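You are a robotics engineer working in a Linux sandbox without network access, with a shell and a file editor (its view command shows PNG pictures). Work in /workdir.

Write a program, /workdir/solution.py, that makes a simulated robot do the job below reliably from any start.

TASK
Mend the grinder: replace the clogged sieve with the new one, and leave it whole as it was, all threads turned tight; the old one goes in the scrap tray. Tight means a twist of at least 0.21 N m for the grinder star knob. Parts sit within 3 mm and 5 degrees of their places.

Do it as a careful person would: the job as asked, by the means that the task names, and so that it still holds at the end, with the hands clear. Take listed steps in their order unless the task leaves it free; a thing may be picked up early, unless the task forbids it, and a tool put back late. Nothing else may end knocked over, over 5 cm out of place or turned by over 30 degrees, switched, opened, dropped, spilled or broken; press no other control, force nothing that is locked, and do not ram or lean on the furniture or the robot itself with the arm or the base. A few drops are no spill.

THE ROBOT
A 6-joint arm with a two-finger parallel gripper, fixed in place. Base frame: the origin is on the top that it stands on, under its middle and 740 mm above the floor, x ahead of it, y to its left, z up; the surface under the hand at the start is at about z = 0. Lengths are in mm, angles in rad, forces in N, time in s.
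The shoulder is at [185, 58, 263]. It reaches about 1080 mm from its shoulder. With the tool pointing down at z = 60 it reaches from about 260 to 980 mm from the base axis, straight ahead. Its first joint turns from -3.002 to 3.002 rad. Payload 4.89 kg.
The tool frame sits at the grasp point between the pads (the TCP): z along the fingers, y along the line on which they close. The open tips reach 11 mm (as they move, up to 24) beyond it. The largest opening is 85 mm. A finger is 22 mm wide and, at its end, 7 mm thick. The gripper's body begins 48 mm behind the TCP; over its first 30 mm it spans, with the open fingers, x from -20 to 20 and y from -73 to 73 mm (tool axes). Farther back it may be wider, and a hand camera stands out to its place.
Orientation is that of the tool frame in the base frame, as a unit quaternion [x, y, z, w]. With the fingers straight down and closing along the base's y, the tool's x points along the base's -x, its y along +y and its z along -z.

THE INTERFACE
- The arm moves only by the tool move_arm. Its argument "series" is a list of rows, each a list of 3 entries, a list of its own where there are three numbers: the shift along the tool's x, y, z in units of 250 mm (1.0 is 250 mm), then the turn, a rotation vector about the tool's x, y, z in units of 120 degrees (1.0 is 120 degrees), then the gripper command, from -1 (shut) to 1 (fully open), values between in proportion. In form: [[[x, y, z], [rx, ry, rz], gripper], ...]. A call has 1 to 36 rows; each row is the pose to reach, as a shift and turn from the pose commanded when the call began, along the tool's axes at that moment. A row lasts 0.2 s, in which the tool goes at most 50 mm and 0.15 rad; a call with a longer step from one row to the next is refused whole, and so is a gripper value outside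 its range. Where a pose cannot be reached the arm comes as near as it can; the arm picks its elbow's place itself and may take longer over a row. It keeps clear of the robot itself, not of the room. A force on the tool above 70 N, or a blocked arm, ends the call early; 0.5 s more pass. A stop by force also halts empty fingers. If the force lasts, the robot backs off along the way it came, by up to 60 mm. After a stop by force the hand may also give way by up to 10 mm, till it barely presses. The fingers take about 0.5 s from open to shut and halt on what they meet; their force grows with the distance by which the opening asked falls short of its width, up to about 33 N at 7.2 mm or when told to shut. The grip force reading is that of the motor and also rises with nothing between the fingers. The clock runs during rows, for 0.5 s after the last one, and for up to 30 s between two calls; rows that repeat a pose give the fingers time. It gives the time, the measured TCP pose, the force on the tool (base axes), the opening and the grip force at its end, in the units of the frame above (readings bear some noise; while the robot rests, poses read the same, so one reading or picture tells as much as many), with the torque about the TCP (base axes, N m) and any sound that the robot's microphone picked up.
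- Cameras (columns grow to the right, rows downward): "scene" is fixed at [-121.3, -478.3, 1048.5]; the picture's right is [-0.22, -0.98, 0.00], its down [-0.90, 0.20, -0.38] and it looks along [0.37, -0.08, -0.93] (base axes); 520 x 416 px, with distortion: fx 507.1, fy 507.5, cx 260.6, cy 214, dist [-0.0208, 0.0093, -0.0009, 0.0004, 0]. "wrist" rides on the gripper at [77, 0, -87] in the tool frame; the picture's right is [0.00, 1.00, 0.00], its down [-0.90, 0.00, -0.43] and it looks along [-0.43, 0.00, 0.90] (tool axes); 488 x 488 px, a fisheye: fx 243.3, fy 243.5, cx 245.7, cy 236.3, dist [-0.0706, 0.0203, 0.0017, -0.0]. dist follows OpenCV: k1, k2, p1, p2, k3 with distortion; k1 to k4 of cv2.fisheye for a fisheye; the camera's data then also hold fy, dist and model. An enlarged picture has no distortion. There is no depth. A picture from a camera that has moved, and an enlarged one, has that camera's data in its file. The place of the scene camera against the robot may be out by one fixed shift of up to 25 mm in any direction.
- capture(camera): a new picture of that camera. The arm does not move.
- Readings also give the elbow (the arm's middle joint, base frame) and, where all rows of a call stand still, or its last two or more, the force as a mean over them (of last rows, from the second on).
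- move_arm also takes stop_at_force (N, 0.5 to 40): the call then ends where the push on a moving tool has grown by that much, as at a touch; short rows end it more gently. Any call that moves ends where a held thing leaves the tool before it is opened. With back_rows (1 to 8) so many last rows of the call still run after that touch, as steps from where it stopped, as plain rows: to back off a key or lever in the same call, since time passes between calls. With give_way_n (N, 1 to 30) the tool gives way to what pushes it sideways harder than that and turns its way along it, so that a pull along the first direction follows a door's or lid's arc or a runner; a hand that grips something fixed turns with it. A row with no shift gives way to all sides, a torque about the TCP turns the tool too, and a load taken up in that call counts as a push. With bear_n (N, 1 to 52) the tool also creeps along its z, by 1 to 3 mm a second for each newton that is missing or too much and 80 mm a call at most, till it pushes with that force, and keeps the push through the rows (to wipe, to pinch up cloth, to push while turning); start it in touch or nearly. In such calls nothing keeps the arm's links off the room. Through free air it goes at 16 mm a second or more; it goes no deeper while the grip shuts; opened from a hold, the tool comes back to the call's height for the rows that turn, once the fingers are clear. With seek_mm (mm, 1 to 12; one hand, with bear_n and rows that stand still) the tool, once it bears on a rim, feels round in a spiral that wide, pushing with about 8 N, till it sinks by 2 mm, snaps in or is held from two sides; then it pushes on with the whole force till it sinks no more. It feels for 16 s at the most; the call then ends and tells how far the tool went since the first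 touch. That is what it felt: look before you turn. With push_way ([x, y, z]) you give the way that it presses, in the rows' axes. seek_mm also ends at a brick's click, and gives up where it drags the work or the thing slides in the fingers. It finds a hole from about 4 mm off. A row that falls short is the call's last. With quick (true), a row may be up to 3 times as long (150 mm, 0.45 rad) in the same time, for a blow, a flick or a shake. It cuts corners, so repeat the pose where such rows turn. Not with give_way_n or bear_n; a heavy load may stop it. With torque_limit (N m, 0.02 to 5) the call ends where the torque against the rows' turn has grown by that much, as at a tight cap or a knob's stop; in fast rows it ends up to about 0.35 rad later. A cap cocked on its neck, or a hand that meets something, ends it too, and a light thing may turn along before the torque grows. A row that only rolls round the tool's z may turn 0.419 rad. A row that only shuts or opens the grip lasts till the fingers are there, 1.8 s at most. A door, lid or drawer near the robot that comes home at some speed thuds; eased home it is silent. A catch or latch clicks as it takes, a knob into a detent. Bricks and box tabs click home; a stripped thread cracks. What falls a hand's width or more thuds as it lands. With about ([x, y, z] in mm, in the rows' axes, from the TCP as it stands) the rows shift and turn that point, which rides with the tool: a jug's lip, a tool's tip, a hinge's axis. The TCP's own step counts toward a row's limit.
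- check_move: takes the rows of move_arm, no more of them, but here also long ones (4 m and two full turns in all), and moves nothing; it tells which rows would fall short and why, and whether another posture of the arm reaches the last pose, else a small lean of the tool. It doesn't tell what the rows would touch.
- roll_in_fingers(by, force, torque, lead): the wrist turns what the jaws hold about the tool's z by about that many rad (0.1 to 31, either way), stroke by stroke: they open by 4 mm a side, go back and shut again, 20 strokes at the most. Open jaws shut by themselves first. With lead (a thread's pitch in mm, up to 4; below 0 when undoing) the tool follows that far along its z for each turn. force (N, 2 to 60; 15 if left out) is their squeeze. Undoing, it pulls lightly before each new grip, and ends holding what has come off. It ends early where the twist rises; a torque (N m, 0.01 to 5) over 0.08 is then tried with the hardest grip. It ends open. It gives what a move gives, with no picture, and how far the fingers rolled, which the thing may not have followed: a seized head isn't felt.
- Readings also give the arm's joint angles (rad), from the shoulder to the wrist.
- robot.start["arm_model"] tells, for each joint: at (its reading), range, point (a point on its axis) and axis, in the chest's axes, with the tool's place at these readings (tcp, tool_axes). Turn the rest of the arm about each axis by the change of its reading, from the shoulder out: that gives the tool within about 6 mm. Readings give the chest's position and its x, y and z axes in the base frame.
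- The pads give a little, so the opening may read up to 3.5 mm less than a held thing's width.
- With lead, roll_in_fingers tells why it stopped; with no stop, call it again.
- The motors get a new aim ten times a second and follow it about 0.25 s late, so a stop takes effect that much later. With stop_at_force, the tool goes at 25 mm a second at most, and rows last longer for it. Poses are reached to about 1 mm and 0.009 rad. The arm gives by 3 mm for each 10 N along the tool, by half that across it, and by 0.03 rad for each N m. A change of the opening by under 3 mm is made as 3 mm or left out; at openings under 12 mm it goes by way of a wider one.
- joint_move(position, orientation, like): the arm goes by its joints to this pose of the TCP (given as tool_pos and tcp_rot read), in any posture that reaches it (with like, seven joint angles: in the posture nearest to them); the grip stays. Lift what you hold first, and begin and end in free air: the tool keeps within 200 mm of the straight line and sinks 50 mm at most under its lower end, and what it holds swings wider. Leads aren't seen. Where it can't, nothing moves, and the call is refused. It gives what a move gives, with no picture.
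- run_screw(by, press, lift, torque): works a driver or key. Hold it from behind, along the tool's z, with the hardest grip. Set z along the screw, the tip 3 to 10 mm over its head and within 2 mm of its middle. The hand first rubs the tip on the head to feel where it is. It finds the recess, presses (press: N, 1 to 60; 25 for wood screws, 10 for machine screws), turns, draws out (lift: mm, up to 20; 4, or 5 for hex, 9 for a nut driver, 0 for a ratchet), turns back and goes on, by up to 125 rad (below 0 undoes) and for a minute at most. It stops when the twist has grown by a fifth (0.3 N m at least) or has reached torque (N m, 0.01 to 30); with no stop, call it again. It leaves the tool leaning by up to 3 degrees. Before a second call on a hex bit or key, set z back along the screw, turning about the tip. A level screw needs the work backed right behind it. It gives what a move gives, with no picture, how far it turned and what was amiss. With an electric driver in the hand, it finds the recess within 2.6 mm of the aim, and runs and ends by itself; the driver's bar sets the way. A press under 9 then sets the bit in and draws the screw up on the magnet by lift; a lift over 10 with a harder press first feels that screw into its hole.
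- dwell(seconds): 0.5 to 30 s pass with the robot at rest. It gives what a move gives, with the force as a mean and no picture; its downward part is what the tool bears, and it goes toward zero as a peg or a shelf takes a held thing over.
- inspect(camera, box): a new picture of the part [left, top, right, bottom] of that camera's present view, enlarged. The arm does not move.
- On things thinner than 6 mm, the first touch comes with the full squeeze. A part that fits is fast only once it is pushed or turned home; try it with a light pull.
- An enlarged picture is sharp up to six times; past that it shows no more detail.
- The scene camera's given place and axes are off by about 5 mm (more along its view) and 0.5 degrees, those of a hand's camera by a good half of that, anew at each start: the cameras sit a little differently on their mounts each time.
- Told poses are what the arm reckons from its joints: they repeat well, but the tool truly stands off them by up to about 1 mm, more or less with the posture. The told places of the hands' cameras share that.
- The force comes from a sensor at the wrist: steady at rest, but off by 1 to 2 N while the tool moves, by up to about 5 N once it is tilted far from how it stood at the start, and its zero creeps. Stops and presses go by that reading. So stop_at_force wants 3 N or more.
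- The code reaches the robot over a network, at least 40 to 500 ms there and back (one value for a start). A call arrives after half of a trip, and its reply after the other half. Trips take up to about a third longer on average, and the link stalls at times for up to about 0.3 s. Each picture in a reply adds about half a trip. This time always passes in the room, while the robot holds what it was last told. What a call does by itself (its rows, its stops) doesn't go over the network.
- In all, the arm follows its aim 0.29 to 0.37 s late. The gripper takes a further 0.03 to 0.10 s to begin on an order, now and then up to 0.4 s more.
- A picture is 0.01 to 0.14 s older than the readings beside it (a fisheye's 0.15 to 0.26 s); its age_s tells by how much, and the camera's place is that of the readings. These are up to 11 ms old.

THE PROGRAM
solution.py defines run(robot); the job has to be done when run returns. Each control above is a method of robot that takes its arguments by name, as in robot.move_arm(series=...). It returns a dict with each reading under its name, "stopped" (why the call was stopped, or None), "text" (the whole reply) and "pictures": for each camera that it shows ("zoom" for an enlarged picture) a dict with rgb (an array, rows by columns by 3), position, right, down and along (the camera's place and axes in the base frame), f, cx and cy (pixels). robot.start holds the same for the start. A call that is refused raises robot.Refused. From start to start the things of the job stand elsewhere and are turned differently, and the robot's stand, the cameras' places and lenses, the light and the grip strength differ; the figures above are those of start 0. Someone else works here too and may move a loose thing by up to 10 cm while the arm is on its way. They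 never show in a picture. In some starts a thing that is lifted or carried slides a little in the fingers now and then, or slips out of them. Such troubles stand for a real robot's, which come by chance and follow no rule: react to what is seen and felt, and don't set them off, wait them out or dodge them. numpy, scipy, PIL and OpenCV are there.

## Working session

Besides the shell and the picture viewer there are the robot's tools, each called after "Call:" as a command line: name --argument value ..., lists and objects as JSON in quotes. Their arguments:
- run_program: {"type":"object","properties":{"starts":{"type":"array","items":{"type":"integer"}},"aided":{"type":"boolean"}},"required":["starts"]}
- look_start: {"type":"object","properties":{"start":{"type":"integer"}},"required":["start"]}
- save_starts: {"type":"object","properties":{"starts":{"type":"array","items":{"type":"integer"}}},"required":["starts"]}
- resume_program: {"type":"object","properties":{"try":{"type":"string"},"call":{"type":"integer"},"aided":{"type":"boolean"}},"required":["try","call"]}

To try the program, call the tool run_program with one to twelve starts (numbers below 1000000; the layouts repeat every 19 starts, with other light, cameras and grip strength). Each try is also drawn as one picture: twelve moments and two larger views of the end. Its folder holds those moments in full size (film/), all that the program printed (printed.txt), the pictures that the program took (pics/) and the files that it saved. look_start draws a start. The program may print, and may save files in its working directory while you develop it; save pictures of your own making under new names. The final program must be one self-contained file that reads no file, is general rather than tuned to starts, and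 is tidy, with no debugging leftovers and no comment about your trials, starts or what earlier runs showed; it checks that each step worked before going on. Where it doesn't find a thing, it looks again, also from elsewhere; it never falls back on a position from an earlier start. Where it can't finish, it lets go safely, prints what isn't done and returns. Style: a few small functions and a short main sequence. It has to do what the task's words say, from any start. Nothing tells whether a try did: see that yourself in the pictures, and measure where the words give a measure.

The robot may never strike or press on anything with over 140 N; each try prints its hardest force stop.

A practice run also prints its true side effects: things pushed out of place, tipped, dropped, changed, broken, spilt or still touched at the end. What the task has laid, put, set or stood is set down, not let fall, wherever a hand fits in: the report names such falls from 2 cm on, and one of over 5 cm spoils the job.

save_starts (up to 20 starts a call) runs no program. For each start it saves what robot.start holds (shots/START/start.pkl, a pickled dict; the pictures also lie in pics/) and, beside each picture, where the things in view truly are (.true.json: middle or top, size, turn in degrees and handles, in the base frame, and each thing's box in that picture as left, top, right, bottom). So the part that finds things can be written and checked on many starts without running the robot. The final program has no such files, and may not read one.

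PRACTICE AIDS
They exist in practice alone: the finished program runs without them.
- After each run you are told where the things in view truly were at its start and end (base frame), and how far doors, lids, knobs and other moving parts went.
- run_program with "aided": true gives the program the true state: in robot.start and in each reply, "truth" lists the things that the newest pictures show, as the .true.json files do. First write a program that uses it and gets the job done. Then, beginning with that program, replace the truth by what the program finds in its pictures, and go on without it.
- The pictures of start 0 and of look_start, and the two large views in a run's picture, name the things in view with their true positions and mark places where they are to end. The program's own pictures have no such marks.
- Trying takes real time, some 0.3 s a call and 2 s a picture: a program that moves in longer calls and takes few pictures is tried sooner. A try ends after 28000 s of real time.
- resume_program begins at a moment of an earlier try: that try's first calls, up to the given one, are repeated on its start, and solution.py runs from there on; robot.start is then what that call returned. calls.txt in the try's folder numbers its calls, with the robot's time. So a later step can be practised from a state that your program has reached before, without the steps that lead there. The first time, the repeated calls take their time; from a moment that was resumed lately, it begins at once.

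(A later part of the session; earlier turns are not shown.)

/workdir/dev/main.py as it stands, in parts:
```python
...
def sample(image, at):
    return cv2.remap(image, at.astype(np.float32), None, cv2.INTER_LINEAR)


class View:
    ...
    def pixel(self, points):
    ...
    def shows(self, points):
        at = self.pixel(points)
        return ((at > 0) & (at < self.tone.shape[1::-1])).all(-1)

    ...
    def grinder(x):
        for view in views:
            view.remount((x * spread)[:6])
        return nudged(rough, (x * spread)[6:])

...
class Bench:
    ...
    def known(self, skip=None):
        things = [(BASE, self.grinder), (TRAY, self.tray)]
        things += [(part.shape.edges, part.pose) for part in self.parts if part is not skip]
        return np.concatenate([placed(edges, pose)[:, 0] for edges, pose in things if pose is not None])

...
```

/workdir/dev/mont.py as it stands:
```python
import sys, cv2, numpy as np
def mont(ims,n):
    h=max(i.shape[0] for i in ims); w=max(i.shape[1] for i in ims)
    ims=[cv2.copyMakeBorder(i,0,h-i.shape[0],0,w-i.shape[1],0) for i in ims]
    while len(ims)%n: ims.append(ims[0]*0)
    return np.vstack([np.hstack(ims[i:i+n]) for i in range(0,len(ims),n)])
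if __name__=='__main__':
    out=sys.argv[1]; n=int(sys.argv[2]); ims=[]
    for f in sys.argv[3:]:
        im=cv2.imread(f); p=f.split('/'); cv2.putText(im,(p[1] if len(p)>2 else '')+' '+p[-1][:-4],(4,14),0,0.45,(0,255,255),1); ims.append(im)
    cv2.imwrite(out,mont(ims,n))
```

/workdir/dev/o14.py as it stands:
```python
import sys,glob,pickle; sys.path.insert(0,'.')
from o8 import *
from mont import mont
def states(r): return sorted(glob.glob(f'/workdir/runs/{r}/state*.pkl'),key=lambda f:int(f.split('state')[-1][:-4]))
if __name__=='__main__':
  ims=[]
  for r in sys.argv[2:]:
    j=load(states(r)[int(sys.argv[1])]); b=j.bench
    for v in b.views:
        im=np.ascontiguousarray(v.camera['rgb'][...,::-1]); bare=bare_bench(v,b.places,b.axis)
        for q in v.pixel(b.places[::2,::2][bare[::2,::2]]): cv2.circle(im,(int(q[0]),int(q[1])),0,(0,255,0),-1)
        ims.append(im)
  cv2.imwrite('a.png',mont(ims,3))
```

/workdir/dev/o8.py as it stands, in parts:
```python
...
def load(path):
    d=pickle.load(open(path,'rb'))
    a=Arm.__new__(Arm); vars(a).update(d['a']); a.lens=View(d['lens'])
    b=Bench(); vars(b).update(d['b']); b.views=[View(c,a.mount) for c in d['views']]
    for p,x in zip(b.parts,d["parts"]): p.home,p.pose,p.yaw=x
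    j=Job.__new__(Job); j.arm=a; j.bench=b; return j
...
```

```bash
cd /workdir/dev && cat > o16.py <<'E'
from o14 import *
import main
def bare2(view, places, middle, T=0.03):
    at = view.pixel(places)
    tone = cv2.blur(sample(view.tone, at), (3, 3))
    light = tone.mean(2)
    hue = tone - light[..., None]
    around = (np.abs(np.linalg.norm(places - middle, axis=2) - 200) < 50) & view.shows(places)
    plain = (sample(view.steepness, at) < 0.025) & (light > np.median(light[around]) - 0.7)
    plain &= np.linalg.norm(hue - np.median(hue[around & plain], 0), axis=2) < T
    _, patch, stats, _ = cv2.connectedComponentsWithStats(np.uint8(plain), connectivity=4)
    return plain & (stats[patch, cv2.CC_STAT_AREA] > 600)
if __name__=='__main__':
  runs=[r.split('/')[-1] for r in sorted(glob.glob('/workdir/runs/02[1345]_*'))]
  for r in runs:
    S=states(r)
    if not S: continue
    j=load(S[0]); b=j.bench
    L=(b.places-b.axis)@b.grinder[:3,:3]; x,y=L[...,0],L[...,1]
    far=cKDTree(b.known()[:,:2]).query(b.places[...,:2])[0]>45
    good=(x>-60)&(np.abs(x)<400)&(y>-330)&(y<(np.where(x>130,350,50)))&far&(np.linalg.norm(b.places,axis=2)>330)
    out=[]
    for f in (bare_bench,bare2,lambda *a:bare2(*a,T=0.025),lambda *a:bare2(*a,T=0.035)):
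        bare=np.any([f(v,b.places,b.axis) for v in b.views],0)
        out.append('%4d %4d %4d |'%((good&~bare).sum(),(bare&(y<-365)).sum(),(bare&(y>420)).sum()))
    print('%-13s'%r,*out)
E
python3 o16.py
```

```text
021_start0      12  552    0 |   12    0    0 |   42    0    0 |   12    0    0 |
021_start11     12   87    0 |   12    0    0 |   12    0    0 |   12    0    0 |
021_start13    844 5361   42 |   12    0   40 |   12    0    0 |   12    0   42 |
021_start14     13    0    0 |   13    0    0 |   28    0    0 |   13    0    0 |
021_start15     12 3402  517 |   12    0    0 |   12    0    0 |   12    0    0 |
021_start17     21    0    0 |   21    0    0 |   21    0    0 |   21    0    0 |
021_start2      18 3890    0 |   18    0    0 |   18    0    0 |   18    0    0 |
021_start5      12 3927   29 |   12    0    0 |   12    0    0 |   12    0    0 |
021_start7     262 5338    0 |   18  272    0 |   18    0    0 |   18 1945    0 |
021_start8      61 2546    0 |   12    0    0 |   15    0    0 |   12    0    0 |
023_start0      12  310    0 |   12    0    0 |   50    0    0 |   12    0    0 |
023_start1      13   15    0 |   13    0    0 |   17    0    0 |   13    0    0 |
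023_start10    350 5083    0 |   21    0    0 |   21    0    0 |   21    0    0 |
023_start11     18   87    0 |   18    0    0 |   18    0    0 |   18    0    0 |
023_start13    872 5371   37 |   18    0    2 |   18    0    0 |   18    0   37 |
023_start14     13    0    0 |   13    0    0 |   27    0    0 |   13    0    0 |
023_start15     14 2445  517 |   14    0    0 |   14    0    0 |   14    0    0 |
023_start17     14    0    0 |   14    0    0 |   14    0    0 |   14    0    0 |
023_start2      18 4091    0 |   18    0    0 |   18    0    0 |   18    0    0 |
023_start5      18 4449   32 |   18    0    0 |   18    0    0 |   18    0    0 |
023_start7     288 5344    0 |   18   51    0 |   18    0    0 |   18 1904    0 |
023_start8     286 2560    0 |   12    0    0 |   14    0    0 |   12    0    0 |
024_start0      12  605    0 |   12    0    0 |   41    0    0 |   12    0    0 |
024_start11     18  102    0 |   18    0    0 |   18    0    0 |   18    0    0 |
024_start14     13    0    0 |   13    0    0 |   27    0    0 |   13    0    0 |
024_start16     12 5314    0 |   12    0    0 |   12    0    0 |   12    0    0 |
024_start17     21    0    0 |   21    0    0 |   21    0    0 |   21    0    0 |
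024_start2      12 3384    0 |   12    0    0 |   12    0    0 |   12    0    0 |
024_start3      18 4937    0 |   18    0    0 |   18    0    0 |   18    0    0 |
024_start4      18 3901    0 |   18    0    0 |   18    0    0 |   18    0    0 |
024_start5      18 3378   26 |   18    0    0 |   18    0    0 |   18    0    0 |
024_start7     197 5327    0 |   18  205    0 |   18    0    0 |   18 1814    0 |
024_start8      65 2605    0 |   18    0    0 |   27    0    0 |   18    0    0 |
024_start9    1730 4753   21 |   13    0    0 |   13    0    0 |   13    0    0 |
025_start100  1801 5364    0 |   12    0    0 |   12    0    0 |   12    0    0 |
025_start101    13 3925    0 |   13    0    0 |   13    0    0 |   13    0    0 |
025_start102    18 5347    0 |   18    0    0 |   18    0    0 |   18   15    0 |
025_start103    19    0    0 |   19    0    0 |   19    0    0 |   19    0    0 |
025_start104  1154 4757    0 |   12    0    0 |   12    0    0 |   12    1    0 |
025_start105   208 5107    0 |   18    0    0 |   18    0    0 |   18    0    0 |
025_start106    18  173    0 |   18    0    0 |   18    0    0 |   18    0    0 |
025_start107    12 4726    0 |   12    0    0 |   12    0    0 |   12    0    0 |
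025_start108    28 5166   23 |   20    0    0 |   20    0    0 |   20    0   23 |
025_start109    15   92    0 |   13    0    0 |   19    0    0 |   13    0    0 |
025_start110    14  295    9 |   17    0    0 |   57    0    0 |   14    0    0 |
025_start111   223 5226  114 |   18    0    0 |   18    0    0 |   18    0    0 |
```

```bash
cd /workdir/runs && for d in 02[1345]_*; do echo $d $(grep -m2 "= spot_grinder" $d/log.txt | sed 's/.*-> \[\[\([^]]*\)\] \[\([^]]*\)\].*/\1 \/ \2 |/; s/ 0.0 y/ /g; s/ l0.0//g; s/\.0//g') $(grep -m1 "= sight_grinder" $d/log.txt | sed 's/.*->//; s/ 0.0 y/ /g; s/ l0.0//g; s/\.0//g'); done | awk '!s[substr($1,5)]++'
```

```text
021_start0 0.69 <260 -593 -90> / 0.41 <244 -590 90> | 0.53 <248 -610 -90> / 0.36 <249 -619 -85> | <254 -603 -90>
021_start11 0.51 <188 -562 -90> / 0.34 <73 593 180> | 0.33 <215 -535 -75> / 0.31 <221 -548 -155> | <204 -560 -90>
021_start13 0.68 <212 -543 -90> / 0.32 <215 -760 -95> | 0.22 <410 478 105> / 0.22 <419 479 -70> | <202 -561 -90>
021_start14 0.67 <547 -263 -45> / 0.41 <540 -278 40> | 0.63 <542 -255 -45> / 0.30 <548 -241 45> | <539 -257 -45>
021_start15 0.50 <559 -263 180> / 0.28 <-576 -165 20> | 0.23 <746 -426 -25> / 0.22 <319 -313 -95> | <589 -251 180>
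021_start17 0.64 <578 -260 180> / 0.34 <566 -268 170> | 0.43 <589 -247 180> / 0.28 <369 -151 -90> | <588 -252 180>
021_start2 0.71 <592 145 0> / 0.39 <594 136 0> | 0.26 <605 155 0> / 0.24 <422 210 80> | <608 155 0>
021_start5 0.66 <248 -595 -90> / 0.37 <234 -586 -5> | 0.52 <253 -608 -90> / 0.31 <246 -613 170> | <256 -609 -90>
021_start7 0.52 <188 -553 -90> / 0.28 <341 -27 180> | 0.70 <208 -562 -90> / 0.40 <201 -561 -90> | <202 -562 -90>
021_start8 0.45 <270 -595 -90> / 0.36 <464 383 -145> | 0.59 <253 -610 -90> / 0.29 <276 -588 175> | <253 -608 -90>
023_start1 0.44 <642 -256 -45> / 0.28 <-5 917 45> | 0.52 <612 -253 -45> / 0.28 <381 367 -110> | <612 -255 -45>
023_start10 0.61 <248 -540 -90> / 0.37 <225 -543 90> | 0.46 <301 134 115> / 0.46 <304 136 115> | <252 -564 -90>
024_start16 0.58 <205 -570 -90> / 0.27 <194 -592 -85> | 0.65 <198 -560 -90> / 0.39 <697 284 -40> | <202 -554 -90>
024_start3 0.64 <183 -517 -90> / 0.40 <179 -524 -90> | 0.58 <198 -508 -90> / 0.27 <196 -524 90> | <203 -505 -90>
024_start4 0.57 <257 -610 -90> / 0.27 <238 -639 180> | 0.27 <540 -20 90> / 0.27 <317 -559 95> | <255 -612 -90>
024_start9 0.48 <600 -215 -45> / 0.36 <32 650 -100> | 0.49 <615 -255 -45> / 0.27 <582 -212 -135> | <615 -255 -45>
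025_start100 0.71 <243 -610 -90> / 0.40 <245 -619 -95> | 0.51 <247 -613 -90> / 0.29 <607 -451 -85> | <249 -608 -90>
025_start101 0.67 <538 -308 -45> / 0.39 <526 -321 135> | 0.47 <542 -317 -45> / 0.29 <498 -273 -135> | <544 -324 -45>
025_start102 0.50 <213 -545 -90> / 0.21 <264 156 -5> | 0.61 <203 -565 -90> / 0.38 <691 426 75> | <201 -561 -90>
025_start103 0.72 <238 -618 -90> / 0.40 <226 -618 -90> | 0.57 <258 -607 -90> / 0.29 <258 -767 90> | <252 -612 -90>
025_start104 0.55 <625 -252 -45> / 0.30 <251 520 -90> | 0.44 <608 -255 -45> / 0.27 <874 -240 30> | <609 -252 -45>
025_start105 0.46 <240 -570 -90> / 0.34 <442 556 70> | 0.49 <736 427 -135> / 0.49 <736 434 -135> | <256 -562 -90>
025_start106 0.44 <225 -548 -90> / 0.33 <224 -541 -90> | 0.31 <197 -565 -90> / 0.28 <407 -557 -100> | <199 -560 -90>
025_start107 0.63 <553 -252 -45> / 0.37 <536 -265 135> | 0.52 <540 -245 -45> / 0.26 <274 596 -120> | <541 -250 -45>
025_start108 0.46 <205 -568 -90> / 0.35 <559 317 75> | 0.55 <197 -563 -90> / 0.39 <196 -556 -90> | <201 -557 -90>
025_start109 0.45 <520 -248 -45> / 0.32 <-284 499 120> | 0.66 <536 -252 -45> / 0.29 <822 67 20> | <538 -250 -45>
025_start110 0.54 <578 -237 180> / 0.30 <558 -232 -90> | 0.58 <595 -255 180> / 0.29 <536 -261 -90> | <593 -253 180>
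025_start111 0.69 <193 -538 -90> / 0.32 <206 -548 -100> | 0.54 <207 -557 -90> / 0.43 <783 436 -135> | <207 -562 -90>
```

```bash
cd /workdir/runs && for d in 025_start102 025_start109; do echo $d; grep -B3 -A22 "! carry" $d/log.txt | grep -v "check\|! \(set_down\|take_off\|fit\|insert\|scrap\|fasten\)" | cut -c1-200; done
```

```text
025_start102
  292.3  > set_down  star knob 1@<168.4 -499.2 96.7 y-115.5 l0.0> <153.5 -420.1 0.0 y-90.2 l0.0> 1.74
  292.3   > carry  star knob 1@<168.4 -499.2 96.7 y-115.5 l0.0> <153.3 -420.5 30.2 y99.8 l0.1>
  296.6    #110 move  p[154.0, -420.9, 74.1] F[-0.9, -0.1, -0.4] T0.01 w0.0 stopped in row 17: the held thing left the tool; the command 
  296.6   ! carry Mishap: stopped in row 17: the held thing left the tool; the commanded pose is now the measured one
  296.6 > recover 
  296.6  > let_go 
  298.3   #111 move  p[154.0, -420.8, 74.1] F[-0.9, 0.0, -0.3] T0.01 w7.9  
  301.6  #112 move {'stop_at_force': 20} p[154.1, -420.4, 124.0] F[-0.4, 0.2, -0.7] T0.01 w7.9  
  303.6  #113 move  p[154.1, -420.4, 123.9] F[-0.5, -0.1, -0.5] T0.00 w85.1  
  303.6 > take_off  star knob 1@<154.3 -420.6 2.0 y-135.8 l0.0>
  303.6  > locate  star knob 1@<154.3 -420.6 2.0 y-135.8 l0.0>
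  303.6   > hunt  star knob 1@<154.3 -420.6 2.0 y-135.8 l0.0>
  303.6    > survey 
  326.6    = spot_changes [v17 v18 v19] -> [[170.499, -500.105, 120.5] [161.499, -431.105, 10.5] [167.499, -467.105, 80.5] [191.499, -443.105, 10.5] [134.499, -449.105, 10.5]] (0s)
  326.6    > scrutinize  star knob 1@<154.3 -420.6 2.0 y-135.8 l0.0> [161.499, -431.105, 10.5]
  351.0     = spot_lying [v24 v25 v26] -> [0.80 <157.3 -432.8 0.3 y12.2 l0.2>] (5s)
  351.0     > examine  star knob 1@<154.3 -420.6 2.0 y-135.8 l0.0> <157.3 -432.8 0.3 y-135.8 l0.0>
  365.1      = search [v27] -> [[0.90 <157.3 -432.8 0.3 y-129.8 l0.0>]] (0s)
  365.1      = refine [v27] -> [0.95 <157.4 -432.4 0.9 y-131.5 l0.0>] (0s)
  365.1     = examine  -> True
  365.1    = scrutinize  -> True
  365.1  > stand_up  star knob 1@<157.4 -432.4 0.9 y-131.5 l0.0>
  367.1 #146 dwel {'seconds': 0.5} p[156.9, -432.4, 89.6] F[-0.3, 0.2, -0.2] T0.01 w85.1  
  367.1 STATE 146 step 3 take_off star knob 2
--
 1028.7  > set_down  clogged sieve@<203.2 -560.0 82.3 y-90.2 l0.0> <197.5 -820.1 4.0 y90.0 l0.0> 3.14
 1028.7   > carry  clogged sieve@<203.2 -560.0 82.3 y-90.2 l0.0> <197.7 -820.1 39.4 y-180.0 l0.4>
 1031.2    #394 move  p[201.8, -636.8, 152.1] F[0.3, 0.3, 0.0] T0.01 w0.0 stopped in row 9: the held thing left the tool; the commande 
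 1031.2   ! carry Mishap: stopped in row 9: the held thing left the tool; the commanded pose is now the measured one
 1031.2 > recover 
 1031.2  > let_go 
 1032.8   #395 move  p[201.9, -636.8, 152.2] F[0.3, 0.4, -0.1] T0.01 w7.9  
 1036.0  #396 move {'stop_at_force': 20} p[201.3, -637.1, 202.1] F[0.5, 0.2, -0.6] T0.01 w7.9  
 1038.1  #397 move  p[201.6, -636.6, 202.0] F[0.4, 0.1, -0.7] T-0.01 w85.1  
 1038.1 > scrap  clogged sieve@<201.6 -636.7 87.5 y-90.2 l0.0>
 1038.1  > survey 
 1068.8  > locate  clogged sieve@<201.6 -636.7 87.5 y-90.2 l0.0>
 1068.8   > hunt  clogged sieve@<201.6 -636.7 87.5 y-90.2 l0.0>
 1068.8    > survey 
 1090.4    = spot_changes [v52 v53 v54] -> [[200.499, -620.105, 110.0] [194.499, -554.105, 127.0] [233.499, -668.105, 17.0] [173.499, -674.105, 17.0] [116.499, -806.105, 17.0]] (0s)
 1090.4    > scrutinize  clogged sieve@<201.6 -636.7 87.5 y-90.2 l0.0> [200.499, -620.105, 110.0]
 1112.9     = spot_lying [v64 v65 v66] -> [0.90 <201.7 -629.2 82.7 y6.7 l0.2>] (13s)
 1112.9     > examine  clogged sieve@<201.6 -636.7 87.5 y-90.2 l0.0> <201.7 -629.2 82.7 y-90.2 l0.0>
 1133.2      = search [v67] -> [[0.83 <201.7 -629.2 82.7 y-90.2 l0.0>]] (0s)
 1133.2      = refine [v67] -> [0.86 <201.5 -629.0 82.5 y-90.2 l0.0>] (0s)
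 1133.2     = examine  -> True
 1133.2    = scrutinize  -> True
 1133.2  > stand_up  clogged sieve@<201.5 -629.0 82.5 y-90.2 l0.0>
 1133.2  > pick  clogged sieve@<201.5 -629.0 82.5 y-90.2 l0.0>
025_start109
  867.1  > set_down  clogged sieve@<540.0 -251.3 81.9 y-45.0 l0.0> <720.0 -440.9 4.0 y135.0 l0.0> 3.93
  867.1   > carry  clogged sieve@<540.0 -251.3 81.9 y-45.0 l0.0> <720.7 -440.6 39.2 y-135.0 l0.3>
  869.1    #381 move  p[587.4, -301.0, 157.9] F[-0.8, 0.6, 0.5] T-0.01 w0.0 stopped in row 7: the held thing left the tool; the commande 
  869.1   ! carry Mishap: stopped in row 7: the held thing left the tool; the commanded pose is now the measured one
  869.1 > recover 
  869.1  > let_go 
  870.4   #382 move  p[587.4, -301.0, 157.8] F[-0.8, 0.6, 0.5] T-0.01 w8.0  
  873.3  #383 move {'stop_at_force': 20} p[587.5, -300.9, 208.1] F[-0.5, 0.2, -0.2] T-0.02 w8.0  
  875.0  #384 move  p[587.4, -301.0, 208.1] F[-0.4, 0.1, -0.1] T-0.03 w85.2  
  875.0 > scrap  clogged sieve@<586.7 -301.2 87.5 y-45.0 l0.0>
  875.0  > survey 
  900.8  > locate  clogged sieve@<586.7 -301.2 87.5 y-45.0 l0.0>
  900.8   > hunt  clogged sieve@<586.7 -301.2 87.5 y-45.0 l0.0>
  900.8    > survey 
  918.5    = spot_changes [v48 v47 v46] -> [[570.025, -287.857, 110.0] [525.025, -248.857, 110.0] [627.025, -299.857, 17.0] [582.025, -230.857, 87.0] [90.025, -170.857, 17.0]] (0s)
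  918.5    > scrutinize  clogged sieve@<586.7 -301.2 87.5 y-45.0 l0.0> [570.025, -287.857, 110.0]
  936.0     = spot_lying [v58 v59 v60] -> [0.83 <561.1 -273.1 93.0 y0.7 l23.4>] (13s)
  936.0    = scrutinize  -> True
  936.0  > stand_up  clogged sieve@<561.1 -273.1 93.0 y0.7 l23.4>
  936.0   > tip  clogged sieve@<561.1 -273.1 93.0 y0.7 l23.4>
  936.0    > toppled_grip  clogged sieve@<561.1 -273.1 93.0 y0.7 l23.4>
  936.0    = toppled_grip  -> [<570.9 -282.9 125.1 y-135.0 l23.4> 57.50]
  936.0    > righting_place  clogged sieve@<561.1 -273.1 93.0 y0.7 l23.4>
--
 1524.0   > insert  star knob 2@<649.8 -172.5 1.1 y-28.6 l0.0>
 1524.0    > carry  star knob 2@<649.8 -172.5 1.1 y-28.6 l0.0> <589.5 -201.9 125.4 y45.0 l0.2>
 1526.1     #730 move  p[626.1, -184.2, 122.1] F[-1.1, 0.4, 0.9] T-0.04 w0.0 stopped in row 8: the held thing left the tool; the commande 
 1526.1    ! carry Mishap: stopped in row 8: the held thing left the tool; the commanded pose is now the measured one
 1526.1 > recover 
 1526.1  > let_go 
 1527.4   #731 move  p[626.0, -184.3, 122.1] F[-0.6, 0.1, 0.9] T-0.04 w8.0  
 1530.3  #732 move {'stop_at_force': 20} p[625.9, -184.7, 171.3] F[-0.7, 0.1, 0.9] T-0.04 w8.0  
 1531.8  #733 move  p[625.8, -184.6, 172.5] F[-0.7, -0.1, 0.7] T-0.03 w85.2  
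 1531.8 > fasten  star knob 2@<626.1 -184.5 2.0 y-28.2 l0.0>
 1531.8  > fit  star knob 2@<626.1 -184.5 2.0 y-28.2 l0.0>
 1531.8   > survey 
 1548.9   > locate  star knob 2@<626.1 -184.5 2.0 y-28.2 l0.0>
 1548.9    > hunt  star knob 2@<626.1 -184.5 2.0 y-28.2 l0.0>
 1548.9     > survey 
 1565.5     = spot_changes [v98 v99 v100] -> [[630.025, -176.857, 10.5] [663.025, -170.857, 10.5] [783.025, 84.143, 10.5] [720.025, 24.143, 10.5] [696.025, 0.143, 10.5]] (0s)
 1565.5     > scrutinize  star knob 2@<626.1 -184.5 2.0 y-28.2 l0.0> [630.025, -176.857, 10.5]
 1585.1      = spot_lying [v108 v109 v110] -> [0.68 <637.3 -178.3 0.7 y9.5 l0.0>] (6s)
 1585.1      > examine  star knob 2@<626.1 -184.5 2.0 y-28.2 l0.0> <637.3 -178.3 0.7 y-28.2 l0.0>
 1601.1       = search [v111] -> [[0.64 <637.3 -178.3 0.7 y-64.2 l0.0>]] (0s)
 1601.1       = refine [v111] -> [0.77 <637.7 -178.4 0.9 y-62.5 l0.0>] (0s)
 1601.1      = examine  -> True
 1601.1     = scrutinize  -> True
```

```bash
cd /workdir/runs && f(){ grep -v "check \|hover refused\|= search\|= refine\|settle\|STATE\|dwel\|! \(set_down\|take_off\|fit\|insert\|scrap\|fasten\|stand_up\|pick\)" | cut -c1-190; }; echo == 5; grep -B14 -m1 "fingers met something above the \(new\|clogged\)" 024_start5/log.txt | f; echo == 11; awk '/DROP/{n=NR} {a[NR]=$0} END{for(i=n;i<n+45;i++)print a[i]}' 024_start11/log.txt | f; echo == 2;  grep -n "DROP\|spot_lying\|> scrut" 024_start2/log.txt | cut -c1-170 | tail -24
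```

```text
== 5
 1188.5     = spot_lying [v75 v76 v77] -> [0.91 <233.7 -781.6 35.9 y1.1 l0.2>] (8s)
 1188.5     > examine  clogged sieve@<245.1 -778.9 2.0 y-90.1 l0.0> <233.8 -781.6 1.9 y-90.1 l0.0>
 1203.6      view 78 truth [('d sieve', [232.0, -782.0, 17.0], 96.0, 180), ('ar knob', [203.0, -750.0, 11.0], -21.0, 0)]
 1203.6     = examine  -> True
 1203.6    = scrutinize  -> True
 1203.6  > stand_up  clogged sieve@<234.3 -781.8 -0.2 y-90.1 l0.0>
 1203.6  > pick  clogged sieve@<234.3 -781.8 -0.2 y-90.1 l0.0>
 1203.6   > grasp  clogged sieve@<234.3 -781.8 -0.2 y-90.1 l0.0> 34.83
 1205.5    #525 move  p[233.7, -781.1, 266.9] F[-0.6, 1.3, 0.2] T0.02 w74.4  
 1214.2    #526 move {'stop_at_force': 8} p[233.9, -780.8, 80.1] F[-0.8, 1.0, -0.4] T0.03 w74.4  
 1219.5    #529 move {'stop_at_force': 6} p[235.1, -782.2, 42.3] F[-0.7, 1.0, 1.0] T0.05 w74.4 stopped in row 3: the force on the tool changed by as much a 
 1219.5   ! grasp Mishap: the fingers met something above the clogged sieve
== 11
 1218.6    #487 DROP clogged sieve at [59, 0, 122] -> [([1, 1, 99], 0)]
 1218.6   ! carry Mishap: test drop
 1218.6 > recover 
 1218.6  > let_go 
 1221.0   #488 move  p[201.4, -619.6, 157.6] F[0.5, 0.8, 0.2] T-0.01 w8.3  
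 1224.2  #489 move {'stop_at_force': 20} p[201.1, -619.5, 208.0] F[0.5, 0.2, 0.2] T-0.02 w8.3  
 1226.0  #490 move  p[201.2, -619.5, 208.1] F[0.9, 1.2, -0.3] T-0.02 w85.3  
 1226.0 > scrap  clogged sieve@<202.0 -619.1 87.5 y-90.1 l0.0>
 1226.0  > survey 
 1230.8   view 66 truth [('d sieve', [203.0, -560.0, 99.0], -88.0, 0), ('ar knob', [152.0, -420.0, 11.0], 10.0, 0)]
 1238.5   view 67 truth [('d sieve', [203.0, -560.0, 99.0], -88.0, 0), ('ar knob', [152.0, -420.0, 11.0], 10.0, 0)]
 1246.3   view 68 truth [('d sieve', [203.0, -560.0, 99.0], -88.0, 0), ('ar knob', [153.0, -699.0, 11.0], 96.0, 0)]
 1256.4  view 69 truth [('ap tray', [198.0, -820.0, 14.0], -90.0, 0), ('ar knob', [153.0, -699.0, 11.0], 96.0, 0)]
 1256.4  > locate  clogged sieve@<202.0 -619.1 87.5 y-90.1 l0.0>
 1256.4   > hunt  clogged sieve@<202.0 -619.1 87.5 y-90.1 l0.0>
 1256.4    > survey 
 1262.3     view 70 truth [('d sieve', [203.0, -560.0, 99.0], -88.0, 0), ('ar knob', [152.0, -420.0, 11.0], 10.0, 0)]
 1270.0     view 71 truth [('d sieve', [203.0, -560.0, 99.0], -88.0, 0), ('ar knob', [152.0, -420.0, 11.0], 10.0, 0)]
 1277.8     view 72 truth [('d sieve', [203.0, -560.0, 99.0], -88.0, 0), ('ar knob', [153.0, -699.0, 11.0], 96.0, 0)]
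 1277.8    = spot_changes [v61 v62 v63] -> [[334.072, -208.488, 17.0] [352.072, -343.488, 17.0] [346.072, -151.488, 17.0] [376.072, -289.488, 17.0] [322.072, -265.488, 17.0]] (0s)
 1277.8    > scrutinize  clogged sieve@<202.0 -619.1 87.5 y-90.1 l0.0> [352.072, -343.488, 17.0]
 1284.0     view 73 truth [('d sieve', [203.0, -560.0, 99.0], -88.0, 0), ('ar knob', [152.0, -420.0, 11.0], 10.0, 0)]
 1291.3     #526 move {'stop_at_force': 8} p[318.0, -393.0, 329.5] F[0.7, 0.7, 0.4] T0.00 w85.3  
 1296.3     #527 move {'stop_at_force': 8} p[317.9, -392.9, 234.9] F[1.1, 0.4, 0.0] T0.01 w85.3  
 1296.3     view 74 truth [('ar knob', [152.0, -420.0, 11.0], 10.0, 0), ('ar knob', [373.0, -559.0, 11.0], 13.0, 0)]
 1303.7     #531 move {'stop_at_force': 8} p[318.1, -393.0, 329.5] F[0.4, 0.1, 0.6] T0.00 w85.3  
 1305.7     #532 move {'stop_at_force': 8} p[318.0, -392.9, 309.2] F[1.0, 0.7, 0.3] T0.01 w85.3  
 1305.7     view 75 truth [('ar knob', [152.0, -420.0, 11.0], 10.0, 0), ('ar knob', [373.0, -559.0, 11.0], 13.0, 0)]
 1305.7     = spot_lying [v73 v74 v75] -> [0.47 <360.4 -376.8 21.7 y-70.0 l86.6>] (8s)
 1305.7    = scrutinize  -> False
 1305.7    > scrutinize  clogged sieve@<202.0 -619.1 87.5 y-90.1 l0.0> [376.072, -289.488, 17.0]
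 1320.9     #536 move {'stop_at_force': 8} p[311.5, -390.8, 330.0] F[1.0, 1.1, -0.1] T0.00 w85.3  
 1325.9     #537 move {'stop_at_force': 8} p[311.2, -391.1, 235.3] F[0.2, 1.0, 0.4] T0.01 w85.3  
 1325.9     view 76 truth [('ar knob', [152.0, -420.0, 11.0], 10.0, 0), ('d sieve', [203.0, -560.0, 99.0], -88.0, 0)]
== 2
1004: 2612.3      > scrutinize  star knob 1@<571.5 -55.0 2.0 y113.0 l0.0> [570.487, -47.572, 10.5]
1008: 2633.7       = spot_lying [v205 v206 v207] -> [0.83 <577.9 -53.8 0.2 y-31.4 l0.2>] (6s)
1104: 2882.7     #1362 DROP star knob 2 at [25, 105, 103] -> [([118, 143, 11], 0)]
1127: 2924.1     > scrutinize  star knob 2@<634.2 258.7 2.0 y-2.1 l0.0> [660.487, 288.428, 10.5]
1131: 2945.1      = spot_lying [v222 v223 v224] -> [0.25 <640.5 274.8 17.4 y11.2 l59.4>] (5s)
1133: 2945.1     > scrutinize  star knob 2@<634.2 258.7 2.0 y-2.1 l0.0> [726.487, 297.428, 10.5]
1137: 2976.7      = spot_lying [v225 v226 v227] -> [0.79 <726.6 298.0 0.5 y2.7 l0.2>] (5s)
1234: 3229.3     #1507 DROP star knob 3 at [123, -47, 84] -> [([111, -90, 13], 46)]
1257: 3271.3     > scrutinize  star knob 3@<733.0 106.3 2.0 y-22.6 l0.0> [744.487, 108.428, 10.5]
1261: 3297.7      = spot_lying [v242 v243 v244] -> [0.40 <731.9 111.4 19.4 y77.3 l69.1>] (5s)
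1263: 3297.7     > scrutinize  star knob 3@<733.0 106.3 2.0 y-22.6 l0.0> [702.487, 111.428, 120.5]
1267: 3327.3      = spot_lying [v245 v246 v247] -> [0.46 <693.2 130.8 90.9 y111.7 l97.0>] (13s)
1269: 3327.3     > scrutinize  star knob 3@<733.0 106.3 2.0 y-22.6 l0.0> [309.487, 282.428, 10.5]
1283: 3369.0      = spot_lying [v248 v249] -> [0.70 <297.2 269.9 5.1 y-16.5 l80.7>] (5s)
1320: 3443.2     > scrutinize  star knob 3@<299.7 279.9 2.0 y-16.5 l0.0> [297.487, 306.428, 10.5]
1334: 3471.5      = spot_lying [v256 v257] -> [0.64 <283.5 299.4 13.6 y-15.0 l80.1>] (5s)
1373: 3544.2     > scrutinize  star knob 3@<283.5 299.4 13.6 y-15.0 l80.1> [303.487, 315.428, 10.5]
1385: 3578.7      = spot_lying [v264 v265] -> [0.58 <280.8 310.1 22.5 y-22.8 l80.6>] (5s)
1426: 3651.6     > scrutinize  star knob 3@<280.8 310.1 22.5 y-22.8 l80.6> [282.487, 327.428, 10.5]
1437: 3674.4     > scrutinize  star knob 3@<280.8 310.1 22.5 y-22.8 l80.6> [309.487, 309.428, 10.5]
1451: 3699.7      = spot_lying [v273 v274] -> [0.63 <298.7 309.1 8.2 y-22.2 l79.9>] (5s)
1486: 3771.3     > scrutinize  star knob 3@<298.7 309.1 8.2 y-22.2 l79.9> [306.487, 360.428, 10.5]
1497: 3771.3     > scrutinize  star knob 3@<298.7 309.1 8.2 y-22.2 l79.9> [267.487, 342.428, 10.5]
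1509: 3804.2      = spot_lying [v281 v282] -> [0.55 <278.8 326.0 19.5 y-22.2 l85.2>] (5s)
```

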